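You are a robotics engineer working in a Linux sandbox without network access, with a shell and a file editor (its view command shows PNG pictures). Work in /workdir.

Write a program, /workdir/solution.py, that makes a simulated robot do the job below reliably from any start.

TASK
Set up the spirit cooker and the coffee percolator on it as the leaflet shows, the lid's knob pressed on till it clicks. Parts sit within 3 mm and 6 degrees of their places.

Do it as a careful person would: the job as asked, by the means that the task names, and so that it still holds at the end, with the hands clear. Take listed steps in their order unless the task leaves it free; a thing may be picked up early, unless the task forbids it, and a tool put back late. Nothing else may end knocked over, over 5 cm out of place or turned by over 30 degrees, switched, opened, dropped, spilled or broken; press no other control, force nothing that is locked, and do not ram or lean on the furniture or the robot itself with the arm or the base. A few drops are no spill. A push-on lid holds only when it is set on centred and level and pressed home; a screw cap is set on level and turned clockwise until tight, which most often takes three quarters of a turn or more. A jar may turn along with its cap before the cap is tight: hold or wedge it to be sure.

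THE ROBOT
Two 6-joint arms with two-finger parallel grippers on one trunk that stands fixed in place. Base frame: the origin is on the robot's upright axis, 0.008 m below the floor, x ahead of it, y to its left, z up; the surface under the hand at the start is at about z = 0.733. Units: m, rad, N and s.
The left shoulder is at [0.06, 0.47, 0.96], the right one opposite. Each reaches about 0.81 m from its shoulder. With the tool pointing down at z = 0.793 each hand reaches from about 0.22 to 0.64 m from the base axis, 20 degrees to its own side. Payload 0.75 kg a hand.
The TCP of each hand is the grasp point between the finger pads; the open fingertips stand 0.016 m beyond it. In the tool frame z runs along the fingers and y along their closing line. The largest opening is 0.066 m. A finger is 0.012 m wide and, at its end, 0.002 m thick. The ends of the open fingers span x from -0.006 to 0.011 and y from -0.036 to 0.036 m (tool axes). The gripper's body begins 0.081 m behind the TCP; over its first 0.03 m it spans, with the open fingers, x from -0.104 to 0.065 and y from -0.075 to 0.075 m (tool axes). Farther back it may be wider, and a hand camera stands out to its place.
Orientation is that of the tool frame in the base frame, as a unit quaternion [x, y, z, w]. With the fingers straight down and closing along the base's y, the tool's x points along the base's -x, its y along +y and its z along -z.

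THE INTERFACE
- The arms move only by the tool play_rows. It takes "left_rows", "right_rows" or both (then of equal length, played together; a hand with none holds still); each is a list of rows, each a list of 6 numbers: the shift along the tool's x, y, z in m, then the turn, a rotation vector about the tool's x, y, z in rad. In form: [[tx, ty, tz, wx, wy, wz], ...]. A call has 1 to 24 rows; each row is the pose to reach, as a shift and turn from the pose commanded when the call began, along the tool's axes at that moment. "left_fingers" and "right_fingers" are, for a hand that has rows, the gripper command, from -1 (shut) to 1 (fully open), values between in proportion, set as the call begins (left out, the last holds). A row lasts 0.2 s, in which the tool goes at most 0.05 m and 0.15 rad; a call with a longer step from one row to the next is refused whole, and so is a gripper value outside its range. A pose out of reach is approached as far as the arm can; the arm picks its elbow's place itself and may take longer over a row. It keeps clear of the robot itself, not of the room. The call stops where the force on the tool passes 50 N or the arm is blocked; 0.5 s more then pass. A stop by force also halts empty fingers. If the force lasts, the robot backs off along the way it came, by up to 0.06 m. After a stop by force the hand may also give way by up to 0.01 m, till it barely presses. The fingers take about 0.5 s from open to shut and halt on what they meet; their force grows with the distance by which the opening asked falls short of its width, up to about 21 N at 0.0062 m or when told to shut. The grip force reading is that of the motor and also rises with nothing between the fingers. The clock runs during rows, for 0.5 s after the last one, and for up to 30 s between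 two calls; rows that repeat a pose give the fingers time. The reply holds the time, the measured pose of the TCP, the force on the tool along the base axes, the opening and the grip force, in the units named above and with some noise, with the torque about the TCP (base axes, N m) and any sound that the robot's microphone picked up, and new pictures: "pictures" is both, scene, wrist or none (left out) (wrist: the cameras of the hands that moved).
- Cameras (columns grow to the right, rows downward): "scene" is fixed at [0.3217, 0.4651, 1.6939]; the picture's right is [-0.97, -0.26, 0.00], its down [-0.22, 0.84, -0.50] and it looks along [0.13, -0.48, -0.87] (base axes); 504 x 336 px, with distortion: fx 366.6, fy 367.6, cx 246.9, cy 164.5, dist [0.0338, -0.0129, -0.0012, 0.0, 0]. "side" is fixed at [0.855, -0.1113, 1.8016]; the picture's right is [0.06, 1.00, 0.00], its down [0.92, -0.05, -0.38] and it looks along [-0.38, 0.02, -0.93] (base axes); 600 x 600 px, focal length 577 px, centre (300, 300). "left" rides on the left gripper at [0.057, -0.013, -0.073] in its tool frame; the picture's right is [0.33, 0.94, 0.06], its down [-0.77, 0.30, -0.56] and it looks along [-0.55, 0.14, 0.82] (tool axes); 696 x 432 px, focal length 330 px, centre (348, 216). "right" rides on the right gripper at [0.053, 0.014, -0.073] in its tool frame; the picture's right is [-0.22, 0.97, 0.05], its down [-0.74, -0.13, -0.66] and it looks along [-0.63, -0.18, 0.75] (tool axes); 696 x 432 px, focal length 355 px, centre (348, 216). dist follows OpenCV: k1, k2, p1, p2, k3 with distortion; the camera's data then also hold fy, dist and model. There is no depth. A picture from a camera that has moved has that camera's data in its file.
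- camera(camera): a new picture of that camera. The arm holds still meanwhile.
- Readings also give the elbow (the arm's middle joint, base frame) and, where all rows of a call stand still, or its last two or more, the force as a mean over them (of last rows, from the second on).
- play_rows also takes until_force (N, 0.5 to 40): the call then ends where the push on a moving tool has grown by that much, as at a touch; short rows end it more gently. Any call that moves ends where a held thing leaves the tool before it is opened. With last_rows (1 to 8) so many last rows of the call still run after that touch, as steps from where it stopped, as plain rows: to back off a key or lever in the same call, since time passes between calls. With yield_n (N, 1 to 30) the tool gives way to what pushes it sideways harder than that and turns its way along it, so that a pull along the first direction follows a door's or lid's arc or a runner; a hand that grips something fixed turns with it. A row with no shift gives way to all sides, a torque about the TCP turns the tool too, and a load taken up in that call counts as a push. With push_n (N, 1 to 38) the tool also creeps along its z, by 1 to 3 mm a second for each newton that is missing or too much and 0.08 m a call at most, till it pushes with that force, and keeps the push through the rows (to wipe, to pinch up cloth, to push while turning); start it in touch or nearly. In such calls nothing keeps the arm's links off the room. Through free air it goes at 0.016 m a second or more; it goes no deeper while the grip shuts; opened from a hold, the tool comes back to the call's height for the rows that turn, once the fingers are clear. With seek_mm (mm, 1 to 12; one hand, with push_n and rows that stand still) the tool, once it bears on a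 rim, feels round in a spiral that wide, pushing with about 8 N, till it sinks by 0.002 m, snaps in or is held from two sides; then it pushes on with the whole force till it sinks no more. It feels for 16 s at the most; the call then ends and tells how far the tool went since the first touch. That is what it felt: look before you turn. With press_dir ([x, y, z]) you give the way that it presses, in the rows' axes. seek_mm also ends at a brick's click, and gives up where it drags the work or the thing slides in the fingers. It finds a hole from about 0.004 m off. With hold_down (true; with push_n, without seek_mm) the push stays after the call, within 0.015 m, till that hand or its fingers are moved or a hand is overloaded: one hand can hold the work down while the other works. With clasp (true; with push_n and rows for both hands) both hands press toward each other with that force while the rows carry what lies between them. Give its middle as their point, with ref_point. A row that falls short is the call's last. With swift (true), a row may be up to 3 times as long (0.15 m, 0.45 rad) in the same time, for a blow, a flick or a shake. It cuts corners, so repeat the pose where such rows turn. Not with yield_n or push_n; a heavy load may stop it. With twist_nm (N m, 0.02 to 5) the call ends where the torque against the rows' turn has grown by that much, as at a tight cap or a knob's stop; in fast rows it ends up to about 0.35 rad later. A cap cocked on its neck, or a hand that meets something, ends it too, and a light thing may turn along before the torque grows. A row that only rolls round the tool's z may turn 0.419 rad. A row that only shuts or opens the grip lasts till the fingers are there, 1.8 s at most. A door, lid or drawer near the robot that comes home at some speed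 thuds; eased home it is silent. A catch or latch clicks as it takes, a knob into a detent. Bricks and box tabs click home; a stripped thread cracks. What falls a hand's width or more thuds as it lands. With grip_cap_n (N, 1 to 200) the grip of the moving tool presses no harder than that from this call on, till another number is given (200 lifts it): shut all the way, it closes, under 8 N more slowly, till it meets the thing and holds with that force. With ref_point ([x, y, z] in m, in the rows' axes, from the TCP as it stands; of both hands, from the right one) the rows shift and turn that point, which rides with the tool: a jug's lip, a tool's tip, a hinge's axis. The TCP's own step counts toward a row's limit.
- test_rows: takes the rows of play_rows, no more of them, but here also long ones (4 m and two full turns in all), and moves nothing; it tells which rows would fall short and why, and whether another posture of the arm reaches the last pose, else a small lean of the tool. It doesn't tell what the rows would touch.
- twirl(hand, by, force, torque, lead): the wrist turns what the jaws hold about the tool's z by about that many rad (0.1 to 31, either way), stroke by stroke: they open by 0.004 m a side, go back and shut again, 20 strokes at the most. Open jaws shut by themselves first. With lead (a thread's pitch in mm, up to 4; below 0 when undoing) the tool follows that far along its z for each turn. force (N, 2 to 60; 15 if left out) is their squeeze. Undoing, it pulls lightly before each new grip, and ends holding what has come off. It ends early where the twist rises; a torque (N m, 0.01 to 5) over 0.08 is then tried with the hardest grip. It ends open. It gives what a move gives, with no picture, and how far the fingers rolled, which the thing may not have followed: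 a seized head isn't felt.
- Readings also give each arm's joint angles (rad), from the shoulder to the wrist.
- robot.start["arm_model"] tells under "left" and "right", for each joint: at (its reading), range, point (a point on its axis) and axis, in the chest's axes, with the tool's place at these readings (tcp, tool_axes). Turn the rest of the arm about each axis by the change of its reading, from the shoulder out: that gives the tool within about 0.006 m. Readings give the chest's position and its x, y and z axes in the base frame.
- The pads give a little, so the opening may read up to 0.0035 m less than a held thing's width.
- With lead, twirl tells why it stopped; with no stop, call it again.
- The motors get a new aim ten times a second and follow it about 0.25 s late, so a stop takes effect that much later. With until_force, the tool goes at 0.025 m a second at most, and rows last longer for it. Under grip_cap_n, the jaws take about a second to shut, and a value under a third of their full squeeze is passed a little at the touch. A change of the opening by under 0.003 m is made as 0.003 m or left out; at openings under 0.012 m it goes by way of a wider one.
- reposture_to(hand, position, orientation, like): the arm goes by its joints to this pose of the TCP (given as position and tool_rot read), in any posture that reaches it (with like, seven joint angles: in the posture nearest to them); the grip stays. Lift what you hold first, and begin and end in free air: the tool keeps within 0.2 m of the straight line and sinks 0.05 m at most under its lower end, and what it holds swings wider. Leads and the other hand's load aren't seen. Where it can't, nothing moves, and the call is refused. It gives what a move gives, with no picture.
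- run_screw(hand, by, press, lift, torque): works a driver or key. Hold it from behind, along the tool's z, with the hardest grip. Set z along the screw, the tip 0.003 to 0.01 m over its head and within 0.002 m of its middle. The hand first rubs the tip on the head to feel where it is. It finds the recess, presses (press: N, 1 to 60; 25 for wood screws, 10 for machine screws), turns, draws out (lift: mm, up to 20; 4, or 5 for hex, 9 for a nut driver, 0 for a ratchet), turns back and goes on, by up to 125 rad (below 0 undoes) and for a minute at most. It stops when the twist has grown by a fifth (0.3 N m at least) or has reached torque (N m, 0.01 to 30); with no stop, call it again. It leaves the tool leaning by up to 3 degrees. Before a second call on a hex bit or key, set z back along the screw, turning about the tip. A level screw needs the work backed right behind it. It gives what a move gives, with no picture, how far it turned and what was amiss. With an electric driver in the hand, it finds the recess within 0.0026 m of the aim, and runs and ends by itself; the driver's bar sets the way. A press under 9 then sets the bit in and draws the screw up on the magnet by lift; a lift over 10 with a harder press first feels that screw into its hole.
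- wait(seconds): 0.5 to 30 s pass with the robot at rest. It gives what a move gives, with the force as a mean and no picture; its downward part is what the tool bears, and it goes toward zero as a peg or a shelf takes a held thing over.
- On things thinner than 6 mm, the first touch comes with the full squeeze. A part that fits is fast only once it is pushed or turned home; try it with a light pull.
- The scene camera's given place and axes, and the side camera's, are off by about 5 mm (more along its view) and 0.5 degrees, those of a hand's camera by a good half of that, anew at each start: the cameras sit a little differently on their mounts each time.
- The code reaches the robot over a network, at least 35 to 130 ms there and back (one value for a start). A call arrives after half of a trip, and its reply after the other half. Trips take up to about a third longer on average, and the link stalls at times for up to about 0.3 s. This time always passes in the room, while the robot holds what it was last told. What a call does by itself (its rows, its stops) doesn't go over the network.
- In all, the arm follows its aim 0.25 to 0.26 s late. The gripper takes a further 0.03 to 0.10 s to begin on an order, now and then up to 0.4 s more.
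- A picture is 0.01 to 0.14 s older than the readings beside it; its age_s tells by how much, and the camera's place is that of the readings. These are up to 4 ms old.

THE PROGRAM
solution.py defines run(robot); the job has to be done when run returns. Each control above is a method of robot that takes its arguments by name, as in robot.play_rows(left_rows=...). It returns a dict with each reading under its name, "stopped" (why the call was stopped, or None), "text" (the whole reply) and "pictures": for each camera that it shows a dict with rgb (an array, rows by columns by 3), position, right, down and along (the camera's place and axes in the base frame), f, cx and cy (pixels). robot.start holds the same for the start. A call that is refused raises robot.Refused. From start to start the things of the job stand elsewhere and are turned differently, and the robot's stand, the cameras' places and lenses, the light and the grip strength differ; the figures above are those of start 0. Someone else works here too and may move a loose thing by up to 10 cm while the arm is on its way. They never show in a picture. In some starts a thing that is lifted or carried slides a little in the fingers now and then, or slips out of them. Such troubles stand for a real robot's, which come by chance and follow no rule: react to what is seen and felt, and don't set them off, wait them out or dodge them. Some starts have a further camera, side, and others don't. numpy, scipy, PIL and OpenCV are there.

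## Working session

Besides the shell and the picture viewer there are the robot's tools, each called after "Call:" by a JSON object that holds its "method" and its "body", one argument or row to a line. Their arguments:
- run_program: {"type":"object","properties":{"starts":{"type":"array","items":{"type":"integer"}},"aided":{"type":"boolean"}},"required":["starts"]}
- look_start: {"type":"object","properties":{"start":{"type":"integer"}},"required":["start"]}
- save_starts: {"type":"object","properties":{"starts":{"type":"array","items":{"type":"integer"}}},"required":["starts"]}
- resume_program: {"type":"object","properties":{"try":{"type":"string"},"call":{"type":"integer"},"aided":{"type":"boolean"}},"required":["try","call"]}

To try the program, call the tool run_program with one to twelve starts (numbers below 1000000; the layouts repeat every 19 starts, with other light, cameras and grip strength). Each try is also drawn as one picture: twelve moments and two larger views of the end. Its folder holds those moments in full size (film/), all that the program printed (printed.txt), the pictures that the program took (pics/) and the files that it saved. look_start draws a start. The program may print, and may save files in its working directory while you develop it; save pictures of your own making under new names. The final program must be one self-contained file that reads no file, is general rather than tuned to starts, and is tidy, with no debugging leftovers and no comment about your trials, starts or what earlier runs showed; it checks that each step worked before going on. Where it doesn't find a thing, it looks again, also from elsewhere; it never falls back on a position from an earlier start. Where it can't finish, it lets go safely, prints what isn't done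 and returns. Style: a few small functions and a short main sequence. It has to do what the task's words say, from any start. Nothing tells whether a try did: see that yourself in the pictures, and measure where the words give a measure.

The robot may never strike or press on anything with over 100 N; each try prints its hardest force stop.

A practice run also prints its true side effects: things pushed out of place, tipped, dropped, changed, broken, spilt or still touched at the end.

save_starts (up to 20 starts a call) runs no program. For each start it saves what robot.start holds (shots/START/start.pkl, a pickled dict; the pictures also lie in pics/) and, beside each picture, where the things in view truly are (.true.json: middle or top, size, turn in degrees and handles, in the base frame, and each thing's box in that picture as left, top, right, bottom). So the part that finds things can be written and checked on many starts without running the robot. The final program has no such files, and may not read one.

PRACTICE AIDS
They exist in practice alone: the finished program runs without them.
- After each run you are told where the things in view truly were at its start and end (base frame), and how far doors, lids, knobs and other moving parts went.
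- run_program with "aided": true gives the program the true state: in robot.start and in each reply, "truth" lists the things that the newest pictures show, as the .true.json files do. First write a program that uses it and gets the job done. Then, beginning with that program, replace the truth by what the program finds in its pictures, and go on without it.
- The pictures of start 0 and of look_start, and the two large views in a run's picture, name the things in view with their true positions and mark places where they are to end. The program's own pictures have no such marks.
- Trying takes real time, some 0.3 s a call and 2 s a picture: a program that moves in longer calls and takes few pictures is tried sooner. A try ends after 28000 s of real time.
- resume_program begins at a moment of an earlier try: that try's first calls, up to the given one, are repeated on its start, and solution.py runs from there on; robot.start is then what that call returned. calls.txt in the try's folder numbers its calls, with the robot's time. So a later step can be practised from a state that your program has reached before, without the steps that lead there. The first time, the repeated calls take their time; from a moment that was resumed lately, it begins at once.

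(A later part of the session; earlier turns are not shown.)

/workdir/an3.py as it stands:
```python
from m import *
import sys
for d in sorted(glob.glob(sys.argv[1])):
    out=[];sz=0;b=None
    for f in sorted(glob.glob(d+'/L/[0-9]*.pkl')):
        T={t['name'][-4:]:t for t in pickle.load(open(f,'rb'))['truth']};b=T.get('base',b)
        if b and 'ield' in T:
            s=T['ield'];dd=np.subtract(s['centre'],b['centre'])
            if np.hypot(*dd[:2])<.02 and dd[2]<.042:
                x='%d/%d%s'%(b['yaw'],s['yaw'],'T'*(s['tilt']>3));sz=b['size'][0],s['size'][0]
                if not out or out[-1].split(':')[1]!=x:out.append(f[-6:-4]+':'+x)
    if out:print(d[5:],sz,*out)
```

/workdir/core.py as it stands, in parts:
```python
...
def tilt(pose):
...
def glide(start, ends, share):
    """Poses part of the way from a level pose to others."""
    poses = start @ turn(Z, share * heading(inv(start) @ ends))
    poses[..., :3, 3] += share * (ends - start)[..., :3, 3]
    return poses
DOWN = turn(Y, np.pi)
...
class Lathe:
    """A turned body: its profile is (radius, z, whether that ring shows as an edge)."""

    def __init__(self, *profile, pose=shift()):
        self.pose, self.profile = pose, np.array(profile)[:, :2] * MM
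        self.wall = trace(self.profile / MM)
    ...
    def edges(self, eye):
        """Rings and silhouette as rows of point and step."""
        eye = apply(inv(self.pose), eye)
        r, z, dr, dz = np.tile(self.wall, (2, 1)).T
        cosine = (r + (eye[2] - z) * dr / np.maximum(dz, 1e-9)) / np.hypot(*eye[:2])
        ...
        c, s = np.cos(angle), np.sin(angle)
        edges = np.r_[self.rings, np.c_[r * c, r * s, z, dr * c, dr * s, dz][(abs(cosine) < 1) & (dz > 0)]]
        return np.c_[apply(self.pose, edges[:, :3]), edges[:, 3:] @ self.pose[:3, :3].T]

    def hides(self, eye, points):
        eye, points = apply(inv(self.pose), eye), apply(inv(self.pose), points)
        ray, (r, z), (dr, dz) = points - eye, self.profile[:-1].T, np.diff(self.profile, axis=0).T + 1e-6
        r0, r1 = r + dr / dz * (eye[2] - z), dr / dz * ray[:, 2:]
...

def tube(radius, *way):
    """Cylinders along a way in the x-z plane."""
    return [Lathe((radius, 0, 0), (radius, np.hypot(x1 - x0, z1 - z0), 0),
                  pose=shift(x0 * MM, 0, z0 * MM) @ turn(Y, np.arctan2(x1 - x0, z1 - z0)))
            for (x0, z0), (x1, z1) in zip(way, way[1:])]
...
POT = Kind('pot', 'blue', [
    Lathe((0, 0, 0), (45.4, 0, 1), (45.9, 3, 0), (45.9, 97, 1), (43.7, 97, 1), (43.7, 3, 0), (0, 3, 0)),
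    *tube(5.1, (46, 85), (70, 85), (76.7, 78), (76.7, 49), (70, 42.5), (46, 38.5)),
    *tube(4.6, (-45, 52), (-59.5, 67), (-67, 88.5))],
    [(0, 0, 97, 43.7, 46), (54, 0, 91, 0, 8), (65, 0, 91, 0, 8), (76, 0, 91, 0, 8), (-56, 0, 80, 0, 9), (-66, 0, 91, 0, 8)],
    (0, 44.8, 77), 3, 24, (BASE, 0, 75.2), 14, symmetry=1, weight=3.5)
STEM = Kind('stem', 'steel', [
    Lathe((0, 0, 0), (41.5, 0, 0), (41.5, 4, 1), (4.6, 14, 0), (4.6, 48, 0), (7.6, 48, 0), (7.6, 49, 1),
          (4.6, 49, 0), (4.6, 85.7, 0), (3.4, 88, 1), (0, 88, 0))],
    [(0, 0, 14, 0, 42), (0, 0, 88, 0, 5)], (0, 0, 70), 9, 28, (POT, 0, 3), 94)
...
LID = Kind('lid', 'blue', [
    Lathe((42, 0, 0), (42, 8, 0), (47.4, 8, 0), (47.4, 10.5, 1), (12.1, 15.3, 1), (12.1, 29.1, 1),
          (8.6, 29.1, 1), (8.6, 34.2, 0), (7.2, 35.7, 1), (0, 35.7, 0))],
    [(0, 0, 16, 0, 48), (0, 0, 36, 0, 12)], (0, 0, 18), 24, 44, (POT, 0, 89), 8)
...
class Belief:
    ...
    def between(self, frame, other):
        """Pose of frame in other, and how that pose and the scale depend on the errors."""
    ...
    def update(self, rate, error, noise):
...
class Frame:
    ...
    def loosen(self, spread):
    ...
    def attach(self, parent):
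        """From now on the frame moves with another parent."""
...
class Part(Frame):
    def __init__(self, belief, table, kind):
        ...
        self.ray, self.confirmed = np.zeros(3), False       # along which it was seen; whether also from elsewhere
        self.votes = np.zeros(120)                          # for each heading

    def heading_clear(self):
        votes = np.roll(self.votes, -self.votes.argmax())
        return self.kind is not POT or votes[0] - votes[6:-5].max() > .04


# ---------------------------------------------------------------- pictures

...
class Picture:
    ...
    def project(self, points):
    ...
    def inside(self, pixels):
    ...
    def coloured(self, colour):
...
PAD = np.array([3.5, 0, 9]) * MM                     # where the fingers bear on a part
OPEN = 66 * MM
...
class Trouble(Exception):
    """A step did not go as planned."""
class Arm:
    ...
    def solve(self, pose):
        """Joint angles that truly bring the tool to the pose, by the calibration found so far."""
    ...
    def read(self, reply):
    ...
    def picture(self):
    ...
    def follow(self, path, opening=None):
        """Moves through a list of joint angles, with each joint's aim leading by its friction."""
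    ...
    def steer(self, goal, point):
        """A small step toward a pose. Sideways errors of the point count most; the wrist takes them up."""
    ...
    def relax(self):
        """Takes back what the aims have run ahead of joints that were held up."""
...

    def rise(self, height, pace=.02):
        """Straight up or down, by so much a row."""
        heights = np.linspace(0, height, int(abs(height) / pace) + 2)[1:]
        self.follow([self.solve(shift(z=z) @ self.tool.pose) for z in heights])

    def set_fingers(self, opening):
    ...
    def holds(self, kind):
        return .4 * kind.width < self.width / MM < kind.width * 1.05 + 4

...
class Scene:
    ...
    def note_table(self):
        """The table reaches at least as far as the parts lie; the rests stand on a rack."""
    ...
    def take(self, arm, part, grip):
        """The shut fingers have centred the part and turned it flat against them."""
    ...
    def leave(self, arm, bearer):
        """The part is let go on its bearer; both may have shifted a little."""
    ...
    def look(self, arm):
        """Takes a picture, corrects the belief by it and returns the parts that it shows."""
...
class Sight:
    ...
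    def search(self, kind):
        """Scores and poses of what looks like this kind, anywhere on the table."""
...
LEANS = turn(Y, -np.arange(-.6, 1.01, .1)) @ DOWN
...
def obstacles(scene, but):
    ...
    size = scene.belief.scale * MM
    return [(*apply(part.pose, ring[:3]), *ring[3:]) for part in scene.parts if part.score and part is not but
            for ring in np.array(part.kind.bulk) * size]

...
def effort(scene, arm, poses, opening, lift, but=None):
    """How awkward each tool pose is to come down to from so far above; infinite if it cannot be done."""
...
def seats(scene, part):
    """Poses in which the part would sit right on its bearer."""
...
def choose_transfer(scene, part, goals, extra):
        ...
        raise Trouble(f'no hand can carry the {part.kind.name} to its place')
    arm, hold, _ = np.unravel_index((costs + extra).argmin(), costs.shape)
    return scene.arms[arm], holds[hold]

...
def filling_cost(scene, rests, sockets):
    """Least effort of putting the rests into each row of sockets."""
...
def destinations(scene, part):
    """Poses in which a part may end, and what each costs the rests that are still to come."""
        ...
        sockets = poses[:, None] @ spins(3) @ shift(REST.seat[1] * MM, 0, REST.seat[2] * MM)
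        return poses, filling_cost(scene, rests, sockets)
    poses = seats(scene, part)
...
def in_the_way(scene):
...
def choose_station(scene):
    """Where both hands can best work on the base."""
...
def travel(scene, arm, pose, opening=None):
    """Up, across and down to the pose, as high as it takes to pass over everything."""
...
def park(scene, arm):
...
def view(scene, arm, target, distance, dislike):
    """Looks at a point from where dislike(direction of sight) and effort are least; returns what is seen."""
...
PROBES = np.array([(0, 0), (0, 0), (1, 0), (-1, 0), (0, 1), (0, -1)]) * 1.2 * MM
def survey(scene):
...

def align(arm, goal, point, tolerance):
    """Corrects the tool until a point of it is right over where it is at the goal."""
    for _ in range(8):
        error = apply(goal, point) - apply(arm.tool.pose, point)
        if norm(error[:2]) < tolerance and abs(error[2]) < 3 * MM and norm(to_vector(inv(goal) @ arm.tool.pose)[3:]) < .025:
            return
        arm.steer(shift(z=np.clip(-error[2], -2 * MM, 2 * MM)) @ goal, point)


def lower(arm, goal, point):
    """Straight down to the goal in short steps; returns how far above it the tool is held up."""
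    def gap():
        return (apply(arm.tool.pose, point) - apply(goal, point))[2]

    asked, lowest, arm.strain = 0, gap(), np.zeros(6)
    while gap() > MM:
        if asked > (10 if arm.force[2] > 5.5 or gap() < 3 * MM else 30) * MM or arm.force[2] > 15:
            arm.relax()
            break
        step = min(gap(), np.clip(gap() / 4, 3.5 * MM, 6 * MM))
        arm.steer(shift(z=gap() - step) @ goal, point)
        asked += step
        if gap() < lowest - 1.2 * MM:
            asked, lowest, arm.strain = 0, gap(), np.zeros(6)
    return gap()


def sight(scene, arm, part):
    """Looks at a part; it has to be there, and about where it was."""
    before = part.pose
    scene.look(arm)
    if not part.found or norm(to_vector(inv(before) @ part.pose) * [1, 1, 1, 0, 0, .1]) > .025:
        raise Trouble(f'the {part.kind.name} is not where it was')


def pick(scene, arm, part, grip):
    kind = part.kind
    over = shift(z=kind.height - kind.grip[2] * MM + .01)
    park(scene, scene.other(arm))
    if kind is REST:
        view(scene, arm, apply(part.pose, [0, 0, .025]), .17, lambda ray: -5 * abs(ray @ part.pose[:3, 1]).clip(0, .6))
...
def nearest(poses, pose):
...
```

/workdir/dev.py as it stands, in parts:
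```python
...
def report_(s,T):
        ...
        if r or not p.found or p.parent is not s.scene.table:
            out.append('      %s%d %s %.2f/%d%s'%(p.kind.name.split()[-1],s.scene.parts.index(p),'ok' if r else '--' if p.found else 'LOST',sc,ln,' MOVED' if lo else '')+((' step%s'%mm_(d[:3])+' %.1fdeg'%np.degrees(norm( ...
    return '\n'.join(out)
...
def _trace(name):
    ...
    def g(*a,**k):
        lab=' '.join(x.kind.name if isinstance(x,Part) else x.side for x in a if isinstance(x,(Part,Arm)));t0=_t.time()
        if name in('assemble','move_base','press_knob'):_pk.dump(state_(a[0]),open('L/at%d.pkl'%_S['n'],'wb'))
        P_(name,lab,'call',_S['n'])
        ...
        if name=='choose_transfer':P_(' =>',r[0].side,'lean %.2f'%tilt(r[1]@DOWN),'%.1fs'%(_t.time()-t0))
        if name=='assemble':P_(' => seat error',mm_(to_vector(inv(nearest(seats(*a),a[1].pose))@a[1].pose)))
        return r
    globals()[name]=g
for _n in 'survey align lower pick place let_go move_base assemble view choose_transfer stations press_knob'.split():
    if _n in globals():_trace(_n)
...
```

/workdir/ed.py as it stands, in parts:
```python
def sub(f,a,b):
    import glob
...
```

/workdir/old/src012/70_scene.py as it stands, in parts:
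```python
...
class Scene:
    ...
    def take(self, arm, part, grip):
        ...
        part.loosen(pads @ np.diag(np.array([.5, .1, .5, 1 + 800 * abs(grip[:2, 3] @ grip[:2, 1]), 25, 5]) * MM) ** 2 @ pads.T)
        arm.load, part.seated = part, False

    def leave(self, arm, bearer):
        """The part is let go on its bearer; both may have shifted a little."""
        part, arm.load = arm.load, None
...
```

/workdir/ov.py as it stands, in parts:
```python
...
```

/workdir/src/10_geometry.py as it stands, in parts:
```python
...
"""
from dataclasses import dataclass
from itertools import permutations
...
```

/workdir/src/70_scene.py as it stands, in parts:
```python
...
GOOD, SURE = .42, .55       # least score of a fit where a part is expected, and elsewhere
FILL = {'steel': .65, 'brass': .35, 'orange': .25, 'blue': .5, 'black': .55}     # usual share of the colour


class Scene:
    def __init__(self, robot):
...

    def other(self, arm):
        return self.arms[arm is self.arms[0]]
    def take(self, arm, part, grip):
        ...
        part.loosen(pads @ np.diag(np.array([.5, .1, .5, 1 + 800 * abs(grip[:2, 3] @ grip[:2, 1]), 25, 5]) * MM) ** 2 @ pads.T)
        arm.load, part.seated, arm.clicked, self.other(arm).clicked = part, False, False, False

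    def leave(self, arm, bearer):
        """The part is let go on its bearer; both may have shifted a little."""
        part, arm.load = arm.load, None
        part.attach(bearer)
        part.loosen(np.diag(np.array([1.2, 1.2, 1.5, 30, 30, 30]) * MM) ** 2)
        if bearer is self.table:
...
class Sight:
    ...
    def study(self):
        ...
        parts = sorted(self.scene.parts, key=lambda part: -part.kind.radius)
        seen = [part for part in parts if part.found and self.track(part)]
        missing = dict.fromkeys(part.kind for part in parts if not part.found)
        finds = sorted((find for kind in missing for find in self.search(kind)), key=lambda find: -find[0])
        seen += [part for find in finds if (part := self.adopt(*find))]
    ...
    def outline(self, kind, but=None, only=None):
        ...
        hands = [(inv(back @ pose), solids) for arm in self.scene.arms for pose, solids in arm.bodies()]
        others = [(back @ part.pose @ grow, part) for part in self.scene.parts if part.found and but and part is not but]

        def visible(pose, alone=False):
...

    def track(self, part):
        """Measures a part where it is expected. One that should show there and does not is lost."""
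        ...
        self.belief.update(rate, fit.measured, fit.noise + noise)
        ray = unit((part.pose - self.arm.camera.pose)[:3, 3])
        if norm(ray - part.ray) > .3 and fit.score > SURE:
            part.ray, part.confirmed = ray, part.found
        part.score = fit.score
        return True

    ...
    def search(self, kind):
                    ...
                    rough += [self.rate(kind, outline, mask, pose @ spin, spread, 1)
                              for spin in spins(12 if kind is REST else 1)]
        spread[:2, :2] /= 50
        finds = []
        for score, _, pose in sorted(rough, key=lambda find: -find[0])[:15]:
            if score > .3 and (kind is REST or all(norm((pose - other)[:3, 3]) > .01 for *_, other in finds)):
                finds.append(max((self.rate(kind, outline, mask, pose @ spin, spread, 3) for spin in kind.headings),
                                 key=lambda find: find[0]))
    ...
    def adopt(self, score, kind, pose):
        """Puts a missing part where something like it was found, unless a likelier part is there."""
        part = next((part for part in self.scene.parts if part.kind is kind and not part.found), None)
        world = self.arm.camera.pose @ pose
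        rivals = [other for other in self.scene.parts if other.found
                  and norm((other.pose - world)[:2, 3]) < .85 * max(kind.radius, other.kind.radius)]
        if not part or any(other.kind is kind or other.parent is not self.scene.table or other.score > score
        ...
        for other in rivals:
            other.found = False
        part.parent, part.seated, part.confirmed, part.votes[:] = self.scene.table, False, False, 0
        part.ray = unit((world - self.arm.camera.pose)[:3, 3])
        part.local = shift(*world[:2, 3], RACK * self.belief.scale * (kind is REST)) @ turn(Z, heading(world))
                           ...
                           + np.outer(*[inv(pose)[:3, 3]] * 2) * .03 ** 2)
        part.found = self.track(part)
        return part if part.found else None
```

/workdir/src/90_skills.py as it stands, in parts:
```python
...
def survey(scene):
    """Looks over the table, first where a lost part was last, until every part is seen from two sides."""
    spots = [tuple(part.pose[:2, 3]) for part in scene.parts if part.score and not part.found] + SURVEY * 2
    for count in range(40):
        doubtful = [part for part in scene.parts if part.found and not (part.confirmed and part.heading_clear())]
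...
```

```bash
cd /workdir && cat > e3.py <<'E'
from ed import sub
sub('10',"from dataclasses import dataclass","from dataclasses import dataclass, replace")
sub('20',"""    def __init__(self, *profile, pose=shift()):
        self.pose, self.profile = pose, np.array(profile)[:, :2] * MM""","""    def __init__(self, *profile):
        self.profile = np.array(profile)[:, :2] * MM""")
sub('20',"""        eye = apply(inv(self.pose), eye)
        r, z, dr""","""        r, z, dr""")
sub('20',"""        edges = np.r_[self.rings, np.c_[r * c, r * s, z, dr * c, dr * s, dz][(abs(cosine) < 1) & (dz > 0)]]
        return np.c_[apply(self.pose, edges[:, :3]), edges[:, 3:] @ self.pose[:3, :3].T]
""","""        return np.r_[self.rings, np.c_[r * c, r * s, z, dr * c, dr * s, dz][(abs(cosine) < 1) & (dz > 0)]]
""")
sub('20',"""        eye, points = apply(inv(self.pose), eye), apply(inv(self.pose), points)
""","")
sub('20',"""def tube(radius""","""class Placed:
    \"\"\"A solid at another pose.\"\"\"

    def __init__(self, solid, pose):
        self.solid, self.pose, self.back = solid, pose, inv(pose)

    def edges(self, eye):
        edges = self.solid.edges(apply(self.back, eye))
        return np.c_[apply(self.pose, edges[:, :3]), edges[:, 3:] @ self.pose[:3, :3].T]

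    def hides(self, eye, points):
        return self.solid.hides(apply(self.back, eye), apply(self.back, points))


def tube(radius""")
sub('20',"""[Lathe((radius, 0, 0), (radius, np.hypot(x1 - x0, z1 - z0), 0),
                  pose=shift(""","""[Placed(Lathe((radius, 0, 0), (radius, np.hypot(x1 - x0, z1 - z0), 0)),
                   shift(""")
sub('40',"""        self.votes = np.zeros(120)                          # for each heading
""","""        self.votes = np.zeros(120)                          # for each heading
        self.misses = 0                                     # pictures in a row that should have shown it

    @property
    def root(self):
        \"\"\"The lowest part of its stack.\"\"\"
        return self.parent.root if isinstance(self.parent, Part) else self
""")
sub('60',"""    def rise(self, height, pace=.02):
        \"\"\"Straight up or down, by so much a row.\"\"\"
        heights = np.linspace(0, height, int(abs(height) / pace) + 2)[1:]
        self.follow([self.solve(shift(z=z) @ self.tool.pose) for z in heights])
""","""    def line(self, goal, pace=.015, opening=None):
        \"\"\"Straight to a pose, by so much a row.\"\"\"
        way = to_vector(inv(self.tool.pose) @ goal)
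        shares = np.linspace(0, 1, int(norm(way[:3]) / pace) + 2)[1:]
        self.follow([self.solve(self.tool.pose @ to_pose(share * way)) for share in shares], opening)

    def rise(self, height):
        self.line(shift(z=height) @ self.tool.pose, .008)
""")
sub('70',"""    def other(self, arm):""","""    def stack(self):
        \"\"\"The base with all that it bears, as one kind of thing.\"\"\"
        base, grow = self.part(BASE), np.diag([self.belief.scale] * 3 + [1])
        if not any(part.parent is base for part in self.parts):
            return BASE
        kind = replace(BASE, colour='orange' if self.part(SHIELD).root is base else 'steel', solids=[
            Placed(solid, inv(base.pose @ grow) @ part.pose @ grow)
            for part in self.parts if part.root is base for solid in part.kind.solids])
        kind.headings = turn(Z, [heading(base.pose)])
        return kind

    def clicked(self):
        return any(arm.clicked for arm in self.arms)

    def other(self, arm):""")
sub('70',"""        arm.load, part.seated, arm.clicked, self.other(arm).clicked = part, False, False, False
""","""        arm.load, part.seated = part, False
        if part.kind is KNOB:
            arm.clicked = self.other(arm).clicked = False
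""")
sub('70',"""        part, arm.load = arm.load, None
        part.attach(bearer)
""","""        part, arm.load, part.misses = arm.load, None, 2
        part.attach(bearer)
""")
sub('70',"""        seen = [part for part in parts if part.found and self.track(part)]
        missing = dict.fromkeys(part.kind for part in parts if not part.found)
""","""        base, stack = self.scene.part(BASE), self.scene.stack()
        if stack is not BASE and base.found:
            fit, shown, *_ = self.measure(base, self.outline(stack), SLACK)
            base.found = shown < 1.5 or fit.score > .36
        seen = [part for part in parts if (part.root.found or part is part.root) and (part.found or part.confirmed)
                and self.track(part)]
        missing = dict.fromkeys(stack if part is base else part.kind for part in parts if not part.found)
""")
sub('70',"""# usual share of the colour
""","""# usual share of the colour
SLACK = np.diag(np.array([2, 2, .3, 5, 5, 30, 0]) * MM) ** 2        # how a part may shift unnoticed
JOLT = np.diag(np.array([6, 6, 4, 130, 130, 50, 0]) * MM) ** 2      # and how when it is knocked or slips
""")
sub('70',"""        others = [(back @ part.pose @ grow, part) for part in self.scene.parts if part.found and but and part is not but]
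""","""        others = [(back @ part.pose @ grow, part) for part in self.scene.parts if part.found and part.root.found
                  and part is not but and (but or part in [arm.load for arm in self.scene.arms])]
""")
a=open('src/70_scene.py').read();i=a.index("    def track(self, part):");j=a.index("        ray = unit((part.pose - self.arm.camera.pose)")
open('src/70_scene.py','w').write(a[:i]+'''    def measure(self, part, outline, slack):
        """Fit near the part's pose; how much of it shows, in turns round it; rate and noise for the filter."""
        pose, rate = self.belief.between(part, self.arm.camera)
        noise = np.diag(np.r_[1, 1, 2, [1 / part.kind.radius] * 4] * .15 * MM) ** 2
        fit = self.picture.fit(outline, pose, rate @ self.belief.cov @ rate.T + noise + slack, 3)
        return fit, fit.length * pose[2, 3] / self.picture.focal / (2 * np.pi * part.kind.radius), rate, noise

    def track(self, part):
        """Measures a part where it is expected. One that should show on the table and does not is lost."""
        outline, loose = self.outline(part.kind, part), part.parent is self.scene.table
        fit, shown, rate, noise = self.measure(part, outline, SLACK)
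        if not loose and shown > .8 and fit.score < .65:
            wide = self.measure(part, outline, JOLT)[0]
            if wide.score > max(SURE, fit.score + .12) and wide.length > .7 * fit.length:
                fit = wide
                part.loosen(JOLT[:6, :6])
        mistakable = part.kind is REST and rate[1] @ self.belief.cov @ rate[1] > (6 * MM) ** 2 and loose
        if (shown < .5 and fit.length < 120) or fit.score < (GOOD if part.found else SURE) or mistakable:
            part.misses += shown > .8
            part.found &= shown < .8 or not loose
            return False
        if fit.measured @ inv(rate @ self.belief.cov @ rate.T + noise + fit.noise) @ fit.measured > 22:
            part.loosen(SLACK[:6, :6])
        self.belief.update(rate, fit.measured, fit.noise + noise)
'''+a[j:])
sub('70',"""            part.ray, part.confirmed = ray, part.found
        part.score = fit.score
""","""            part.ray, part.confirmed = ray, True
        part.score, part.found, part.misses = fit.score, True, 0
""")
sub('70',"for spin in spins(12 if kind is REST else 1)]","for spin in (spins(12) if kind is REST else kind.headings[:1])]")
sub('70',"""        finds = []
""","""        finds, turns = [], inv(kind.headings[0]) @ kind.headings
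""")
sub('70',"for spin in kind.headings),","for spin in turns),")
sub('70',"if part.kind is kind and not part.found), None)","if part.kind.name == kind.name and not part.found), None)")
sub('70',"""if other.found
                  and norm(""","""if other.found and other.root.found
                  and norm(""")
sub('70',"""            other.found = False
        part.parent, part.seated, part.confirmed, part.votes[:] = self.scene.table, False, False, 0
""","""            other.found, other.confirmed, other.score = False, False, 0.
        part.parent, part.seated, part.confirmed, part.votes[:] = self.scene.table, kind not in LEAFLET, False, 0
""")
sub('70',"""        part.found = self.track(part)
        return part if part.found else None""","""        part.found = True
        part.found = any([self.track(member) for member in self.scene.parts if member.root is part])
        part.confirmed = part.seated
        return part if part.found else None""")
sub('80',"""for part in scene.parts if part.score and part is not but
            for ring""","""for part in scene.parts
            if part.score and but not in (part, part.parent) for ring""")
sub('80',"""    arm, hold, _ = np.unravel_index((costs + extra).argmin(), costs.shape)
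    return scene.arms[arm], holds[hold]""","""    arm, hold, goal = np.unravel_index((costs + extra).argmin(), costs.shape)
    return scene.arms[arm], holds[hold], goals[goal]""")
sub('80',"return poses, filling_cost(scene, rests, sockets)","return poses, filling_cost(scene, rests, sockets) + .3 * abs(heading(inv(part.pose) @ poses))")
E
python e3.py; sed -n '/^def align/,$p' src/90_skills.py > /tmp/rest.py; for s in $(seq 7 18); do echo -n "$s:$(awk '/^move_base/{exit} /^  look/{n++} END{print n}' runs/015_start$s/out.txt) "; done; python - <<'E'
from m import *
for d,k in(('015_start9','rner'),('015_start12','knob'),('015_start8','knob'),('015_start11','base')):
    o=[]
    for f in sorted(glob.glob(f'runs/{d}/L/[0-9]*.pkl')):
        for t in pickle.load(open(f,'rb'))['truth']:
            if t['name'][-4:]==k and t['centre'][2]<.77 and (not o or np.abs(np.subtract(o[-1][1],t['centre'])).max()>.004):o.append((f[-7:-4],t['centre'],t['yaw']))
    print(d,o)
E
```

```text
7:22 8:7 9:15 10:20 11:12 12:14 13:10 14:14 15:7 16:7 17:12 18:37 015_start9 [('000', [0.388, -0.05, 0.741], 29.0), ('015', [0.405, -0.084, 0.741], 27.0), ('016', [0.417, -0.107, 0.741], 26.0), ('021', [0.51, -0.503, 0.741], 13.0), ('031', [0.404, -0.061, 0.755], 59.0)]
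015_start12 [('000', [0.425, -0.055, 0.742], 16.0), ('021', [0.3, -0.244, 0.742], -10.0), ('093', [0.305, -0.325, 0.742], -12.0), ('094', [0.305, -0.329, 0.742], -12.0)]
015_start8 [('000', [0.387, -0.164, 0.745], 69.0), ('091', [0.396, -0.24, 0.745], 70.0)]
015_start11 [('000', [0.411, -0.102, 0.76], -84.0), ('015', [0.374, -0.046, 0.76], -30.0), ('047', [0.363, -0.028, 0.76], -30.0)]
```

```bash
cd /workdir && python - <<'E'
a=open('src/90_skills.py').read()
open('src/90_skills.py','w').write(a[:a.index('def align')]+'''def align(arm, goal, point, tolerance):
    """Corrects the tool until a point of it is right over where it is at the goal."""
    arm.strain = np.zeros(6)
    for _ in range(8):
        error = apply(goal, point) - apply(arm.tool.pose, point)
        if norm(error[:2]) < tolerance and abs(error[2]) < 3 * MM and norm(to_vector(inv(goal) @ arm.tool.pose)[3:]) < .025:
            return
        arm.steer(shift(z=np.clip(-error[2], -2 * MM, 2 * MM)) @ goal, point)
        if arm.force[2] > HARD:
            return arm.relax()


def lower(arm, goal, point):
    """Straight down to the goal in short steps; returns how far above it the tool is held up."""
    def gap():
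        return (apply(arm.tool.pose, point) - apply(goal, point))[2]

    asked, lowest, arm.strain = 0, gap(), np.zeros(6)
    while gap() > MM:
        if asked > (4 if gap() < 3 * MM else 10 if arm.force[2] > TOUCH else 30) * MM or arm.force[2] > HARD:
            arm.relax()
            break
        step = min(gap(), np.clip(gap() / 4, 3.5 * MM, 6 * MM))
        arm.steer(shift(z=gap() - step) @ goal, point)
        asked += step
        if gap() < lowest - 1.2 * MM:
            asked, lowest, arm.strain = 0, gap(), np.zeros(6)
    return gap()


def sight(scene, arm, part):
    """Looks at a part until it is still; it has to be there, and about where it was."""
    first = part.pose
    for _ in range(4):
        last = part.pose
        scene.look(arm)
        if not part.root.found or norm(to_vector(inv(first) @ part.pose) * [1, 1, 1, 0, 0, .1]) > .025:
            raise Trouble(f'the {part.kind.name} is not where it was')
        if norm((part.pose - last)[:2, 3]) < 3 * MM:
            return


def pick(scene, arm, part, grip):
    """Comes down on a part, looking at it on the way, and shuts the fingers on it."""
    kind = part.kind
    over = shift(z=scene.top(part) - apply(part.pose, np.multiply(kind.grip, MM))[2] + .01)
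    park(scene, scene.other(arm))
    if kind is REST:
        view(scene, arm, apply(part.pose, [0, 0, .025]), .17, lambda ray: -5 * abs(ray @ part.pose[:3, 1]).clip(0, .6))
    travel(scene, arm, over @ part.pose @ grip @ shift(z=-.045), OPEN)
    sight(scene, arm, part)
    arm.line(over @ part.pose @ grip @ shift(z=-.005), opening=kind.opening * MM)
    align(arm, over @ part.pose @ grip, PAD, 3 * MM)
    sight(scene, arm, part)
    align(arm, over @ part.pose @ grip, PAD, 1.5 * MM)
    if lower(arm, part.pose @ grip, PAD) > 4 * MM:
        raise Trouble(f'the fingers do not get down to the {kind.name}')
    align(arm, part.pose @ grip, PAD, 1.2 * MM)
    arm.set_fingers(0)
    if not arm.holds(kind):
        raise Trouble(f'the {kind.name} is not between the fingers')
    scene.take(arm, part, grip)


def lift(arm, height):
    """A shoulder at its limit first draws the load nearer; then it gets it up."""
    goal = arm.tool.pose[2, 3] + height
    for _ in range(10):
        arm.strain = np.zeros(6)
        arm.rise(goal - arm.tool.pose[2, 3])
        if arm.tool.pose[2, 3] > goal - .018:
            return
        if abs(arm.strain[1]) > .03 and _:
            arm.relax()
    raise Trouble(f'the {arm.load.kind.name} does not come up')


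def let_go(scene, arm, bearer):
    part = arm.load
    scene.leave(arm, bearer)
    arm.set_fingers(part.kind.opening * MM)
    arm.rise(.045)
    scene.look(arm)


def place(scene, arm, part, bearer, goals, extra):
    """Lowers the held part onto the handiest of the goals on its bearer; the other hand's camera watches."""
    kind, other, loose = part.kind, scene.other(arm), bearer is scene.table
    depth = 0 if loose else kind.depth * MM * scene.belief.scale
    cost = effort(scene, arm, goals @ inv(part.local), kind.opening * MM, depth + .015, part) + extra
    if not np.isfinite(cost.min()):
        raise Trouble(f'the {kind.name} cannot be set down as it is held')
    seat = inv(bearer.pose) @ goals[cost.argmin()]
    clear = 0 if loose else scene.top(bearer.root) - (bearer.pose @ seat)[2, 3]

    def aim(height, x=0, y=0):
        return shift(x, y, height) @ bearer.pose @ seat @ inv(part.local), part.local[:3, 3]

    park(scene, other)
    travel(scene, arm, aim(max(clear + .02, depth + .035))[0])
    sight(scene, arm, part if loose else bearer)
    if clear > depth + .02:
        align(arm, *aim(clear + .012), 3 * MM)
        arm.line(aim(depth + .018)[0])
    for attempt, probe in enumerate(PROBES):
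        if not loose:
            align(arm, *aim(depth + .012), 2 * MM)
            if attempt:
                scene.look(other)
            else:
                view(scene, other, part.pose[:3, 3], .24,
                     lambda ray: 6 * (ray[:, 2] + .6) ** 2 - 3 * abs(ray @ part.pose[:3, 1]) * (kind is REST))
            sight(scene, arm, bearer)
        align(arm, *aim(depth + .005, *probe), 2 * MM if loose else .8 * MM)
        if kind in (POT, STEM, LID) and not loose and lower(arm, *aim(5 * MM, *probe)) < 2 * MM:
            align(arm, *aim(3.5 * MM), .7 * MM)     # these have play in their seats, and others stand on them
            probe = 0, 0
        if lower(arm, *aim(0, *probe)) < 3.5 * MM:
            return
        arm.rise((aim(depth + .02)[0] - arm.tool.pose)[2, 3])
        scene.look(arm)
    raise Trouble(f'the {kind.name} does not go into its seat')


def carry(scene, part, bearer, places):
    """Brings a part to the best of places(scene, part) on its bearer."""
    arm = next((arm for arm in scene.arms if arm.load is part), None)
    if not arm:
        arm, grip, _ = choose_transfer(scene, part, *places(scene, part))
        depth = 0 if part.parent is scene.table else part.kind.depth * MM
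        pick(scene, arm, part, grip)
        lift(arm, depth + .03)
    place(scene, arm, part, bearer, *places(scene, part))
    let_go(scene, arm, bearer)


def set_aside(scene, part):
    carry(scene, part, scene.table, side_spots)


def move_base(scene, base):
    """Clears a lane and slides the base to where both hands can work on it."""
    if not scene.rack:
        scene.note_table()
    scene.station = choose_station(scene)
    for part in in_the_way(scene):
        set_aside(scene, part)
    arm, grip, goal = choose_transfer(scene, base, *destinations(scene, base))
    pick(scene, arm, base, grip)
    try:
        way = glide(base.pose, goal, np.linspace(0, 1, 22))
        arm.follow([arm.solve(shift(z=.006) @ pose @ inv(base.local)) for pose in way])
        lower(arm, goal @ inv(base.local), PAD)
    finally:
        let_go(scene, arm, scene.table)
    base.seated = True


def seat_error(scene, part):
    """Shift of the part's middle, and its turn, from the nearest seat."""
    poses, middle = seats(scene, part), shift(z=part.kind.height / 2)
    return to_vector(inv(poses[norm(poses - part.pose, axis=(1, 2)).argmin()] @ middle) @ part.pose @ middle)


def sits(scene, part, tolerance):
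    """Whether a part is in its seat. One that is about level and down lies flat, which tells its place better."""
    error = seat_error(scene, part)
    if part.misses > 1 or abs(error[2]) > 1.2 * tolerance or norm(error[3:5]) > 27 * tolerance:
        return False
    flat = [2, 4] if part.kind is REST else [2, 3, 4]
    noise = np.diag([.5 * MM] + [.2 * MM / part.kind.radius] * (len(flat) - 1)) ** 2
    scene.belief.update(np.eye(len(scene.belief.cov))[part.index][flat], -error[flat], noise)
    error = seat_error(scene, part)
    return norm(error[:2]) < tolerance and (abs(error[5]) < 32 * tolerance or not part.kind.symmetry)


def inspect(scene, part):
    """Looks at a part afresh with each hand."""
    for arm in scene.arms:
        park(scene, scene.other(arm))
        outward = unit((part.pose - part.root.pose)[:3, 3] * [1, 1, 0]) * (part.kind is REST)
        view(scene, arm, apply(part.pose, [0, 0, part.kind.height / 2]), .18 + part.kind.radius,
             lambda ray: 6 * (ray[:, 2] + .8) ** 2 - 3 * norm(ray - part.ray, axis=1) + 8 * (ray @ outward).clip(0))


def check(scene, part, tolerance):
    part.seated = True
    if not sits(scene, part, tolerance):
        inspect(scene, part)
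        if part.root.found and not sits(scene, part, tolerance):
            part.seated, part.found = False, part.misses < 2
            raise Trouble(f'the {part.kind.name} does not sit right')


def assemble(scene, part):
    """Brings a part to its seat and checks that it sits there."""
    carry(scene, part, scene.part(part.kind.seat[0]), destinations)
    scene.look(max(scene.arms, key=lambda arm: norm((arm.tool.pose - part.pose)[:2, 3])))
    check(scene, part, 2.7 * MM)


def press_knob(scene, knob):
    """Presses on the knob with the shut fingertips, harder and harder, until it clicks."""
    tip = PAD + [0, 0, 7 * MM]
    pushes = shift(z=KNOB.height * scene.belief.scale) @ (spins(24)[:, None] @ LEANS).reshape(-1, 4, 4) @ shift(*-tip)
    costs = np.array([effort(scene, arm, knob.pose @ pushes, 0, .04, knob) for arm in scene.arms]) + 5 * tilt(pushes @ DOWN)
    arm, push = scene.arms[costs.min(1).argmin()], pushes[costs.min(0).argmin()]
    park(scene, scene.other(arm))
    travel(scene, arm, shift(z=.03) @ knob.pose @ push, OPEN)
    sight(scene, arm, knob)
    align(arm, shift(z=.012) @ knob.pose @ push, tip, 2 * MM)
    sight(scene, arm, knob)
    arm.set_fingers(0)
    align(arm, shift(z=.008) @ knob.pose @ push, tip, MM)
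    unloaded, arm.strain, touch = arm.force[2], np.zeros(6), knob.pose @ push
    for _ in range(70):
        height = (arm.tool.pose - touch)[2, 3]
        if arm.clicked or arm.force[2] - unloaded > 38 or norm(arm.force) > 45 or height < -.015:
            break
        arm.steer(shift(z=height - 3.5 * MM) @ touch, tip)
    arm.relax()
    arm.rise(.04)
    inspect(scene, scene.part(POT))
    if not arm.clicked:
        raise Trouble('the knob has not clicked')


def free_hands(scene):
    for arm in scene.arms:
        if arm.load and not arm.holds(arm.load.kind):
            arm.load.found = arm.load.confirmed = False
            scene.leave(arm, scene.table)
        if not arm.load and arm.width < .06:
            arm.set_fingers(arm.width + .012)
        if arm.tool.pose[2, 3] < .98:
            arm.rise(.04)


def advance(scene):
    """Checks what has been built and takes the next step; tells whether there was one."""
    survey(scene)
    for part in scene.parts[1:]:
        if part.seated:
            check(scene, part, 3.6 * MM)
    todo = [part for part in scene.parts if not part.seated]
    later = [part for part in scene.parts if todo and LEAFLET.index(part.kind) > LEAFLET.index(todo[0].kind)
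             and part.parent is not scene.table and not (part.kind is KNOB and part.seated and scene.clicked())]
    if later:
        set_aside(scene, later[-1])
    elif todo:
        part = next((arm.load for arm in scene.arms if arm.load), todo[0])
        (move_base if part.kind is BASE else assemble)(scene, part)
    elif not scene.clicked():
        press_knob(scene, scene.part(KNOB))
    else:
        return False
    return True


def run(robot):
    scene, troubles, record = Scene(robot), 0, 0
    while troubles < 6:
        try:
            if not advance(scene):
                break
            if (count := sum(part.seated for part in scene.parts)) > record:
                troubles, record = 0, count
        except Trouble as trouble:
            print(trouble)
            troubles += 1
            with suppress(Trouble):
                free_hands(scene)
    for arm in scene.arms:
        with suppress(Trouble):
            if arm.load:
                set_aside(scene, arm.load)
        with suppress(Trouble):
            park(scene, arm)
''')
from ed import sub
sub('10',"from dataclasses","from contextlib import suppress\nfrom dataclasses")
sub('10',"poses[..., :3, 3] += share * (ends - start)[..., :3, 3]","poses[..., :3, 3] += np.asarray(share)[..., None] * (ends - start)[..., :3, 3]")
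sub('70',"""    def clicked(self):""","""    def top(self, part):
        \"\"\"Height of a part's top, with all that it bears.\"\"\"
        return max([part.pose[2, 3] + part.kind.height * self.belief.scale]
                   + [self.top(other) for other in self.parts if other.parent is part])

    def clicked(self):""")
sub('70',"part, arm.load, part.misses = arm.load, None, 2\n        part.attach(bearer)","part, arm.load = arm.load, None\n        part.misses = 2\n        part.attach(bearer)")
sub('60',"kind.width * 1.05 + 4","kind.width * 1.15 + 4")
sub('dev.py',"if name in('assemble','move_base','press_knob')","if name in('assemble','move_base','press_knob','set_aside')")
sub('dev.py',"mm_(to_vector(inv(nearest(seats(*a),a[1].pose))@a[1].pose))","mm_(seat_error(*a))")
sub('dev.py',"stations press_knob","press_knob set_aside inspect lift")
sub('dev.py',"' MOVED' if lo else '')","' MOVED'*lo+' miss%d'%p.misses*(p.misses>0))")
E
python build.py dev && python -c "
exec(open('core.py').read())" && python tplan.py "[3]"; python ov.py 015_start18 4 10 16 22 28 34; grep "^  look" runs/015_start18/out.txt | head -37 | sed -E 's/ call.*missing//' | tr -d "' " | tr '\n' ' '
```

```text
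3 [ 0.37 -0.05] [bas l0.3/0.7] bas r0.0/0.2 bur r0.0/1.9 res l0.1/1.9 res l0.2/1.1 res r0.2/1.5 shi r0.0/0.2 pot l0.6/2.1 ste r0.1/1.2 bas l0.3/2.8 lid r0.0/0.6 kno l0.4/2.8 9s
look0left[potrest,potrest,potrest,pot,basket,lid] look1right[potrest,potrest,potrest,basket,lid] look2right[potrest,potrest,potrest] look3left[potrest,potrest,potrest] look4right[potrest] look5right[potrest] look6left[potrest] look7right[potrest,potrest,potrest] look8right[potrest,potrest,potrest] look9right[potrest,potrest,potrest] look10right[potrest,potrest,potrest] look11left[potrest,potrest,potrest] look12left[potrest,potrest,potrest] look13right[potrest,potrest,potrest] look14left[potrest,potrest,potrest] look15right[potrest,potrest,potrest] look16right[potrest,potrest,potrest] look17left[potrest,potrest,potrest] look18right[potrest,potrest,potrest] look19right[potrest,potrest,potrest] look20left[potrest,potrest] look21left[potrest,potrest] look22left[potrest,potrest] look23right[potrest,potrest] look24right[potrest,potrest] look25right[potrest,potrest] look26left[potrest,potrest] look27left[potrest,potrest] look28right[potrest,potrest] look29left[potrest,potrest] look30right[potrest,potrest] look31right[potrest,potrest] look32left[potrest] look33right[potrest] look34left[potrest] look35left[] look36left[] 
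```

View /workdir/v/a.png

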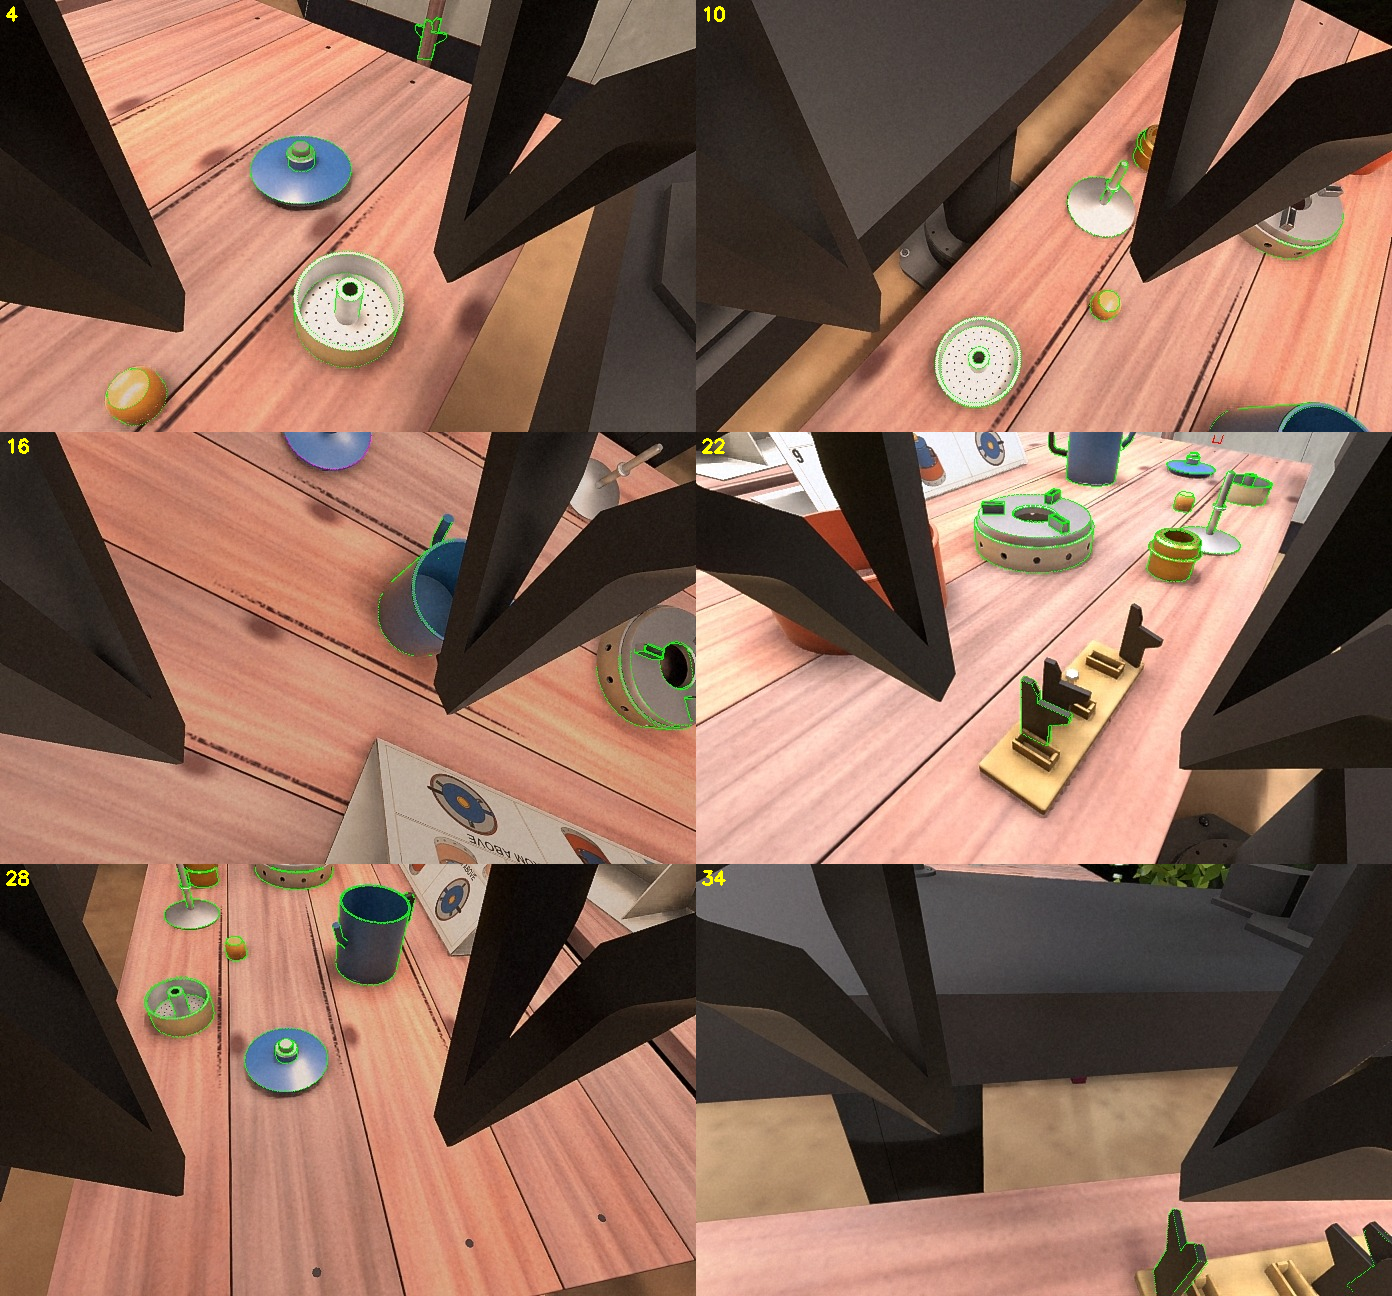

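```bash
cd /workdir
python - <<'E'
from rp import *
ims=[]
for run,n in(('015_start18',22),('015_start18',3),('015_start7',3),('015_start10',3)):
    v=resight(run,n);m=v.picture.coloured('black');im=v.picture.rgb.astype(np.uint8).copy()
    for t in S_['truth']:
        if 'rest' in t['name']:
            u=v.picture.project(apply(inv(v.arm.camera.pose),t['centre'])).astype(int)
            if v.picture.inside(u):
                b=v.picture.rgb[max(0,u[1]-12):u[1]+12,max(0,u[0]-12):u[0]+12].reshape(-1,3);print(run,n,u,b[np.argsort(b.sum(1))[30]],np.percentile(v.picture.rgb[...,0],85))
    print([(round(s,2),(v.arm.camera.pose@p)[:3,3].round(3)) for s,k,p in v.search(REST)])
    im[m,2]=200;ims.append(im[::-1,::-1])
save('a',grid(ims,2))
E
```

```text
015_start18 22 [343 141] [39. 27. 12.] 254.0
015_start18 22 [322 161] [30. 21. 13.] 254.0
015_start18 22 [246 219] [54. 36. 21.] 254.0
[]
015_start18 3 [358 214] [43. 28. 14.] 235.0
015_start18 3 [365 231] [44. 27. 10.] 235.0
015_start18 3 [381 295] [48. 25.  9.] 235.0
[]
015_start7 3 [289 192] [32. 18.  6.] 172.0
015_start7 3 [299 216] [28. 14.  2.] 172.0
015_start7 3 [321 266] [25. 13.  2.] 172.0
[]
015_start10 3 [343 131] [74. 64. 60.] 202.0
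015_start10 3 [371 205] [57. 43. 26.] 202.0
015_start10 3 [367 245] [48. 35. 18.] 202.0
[]
```

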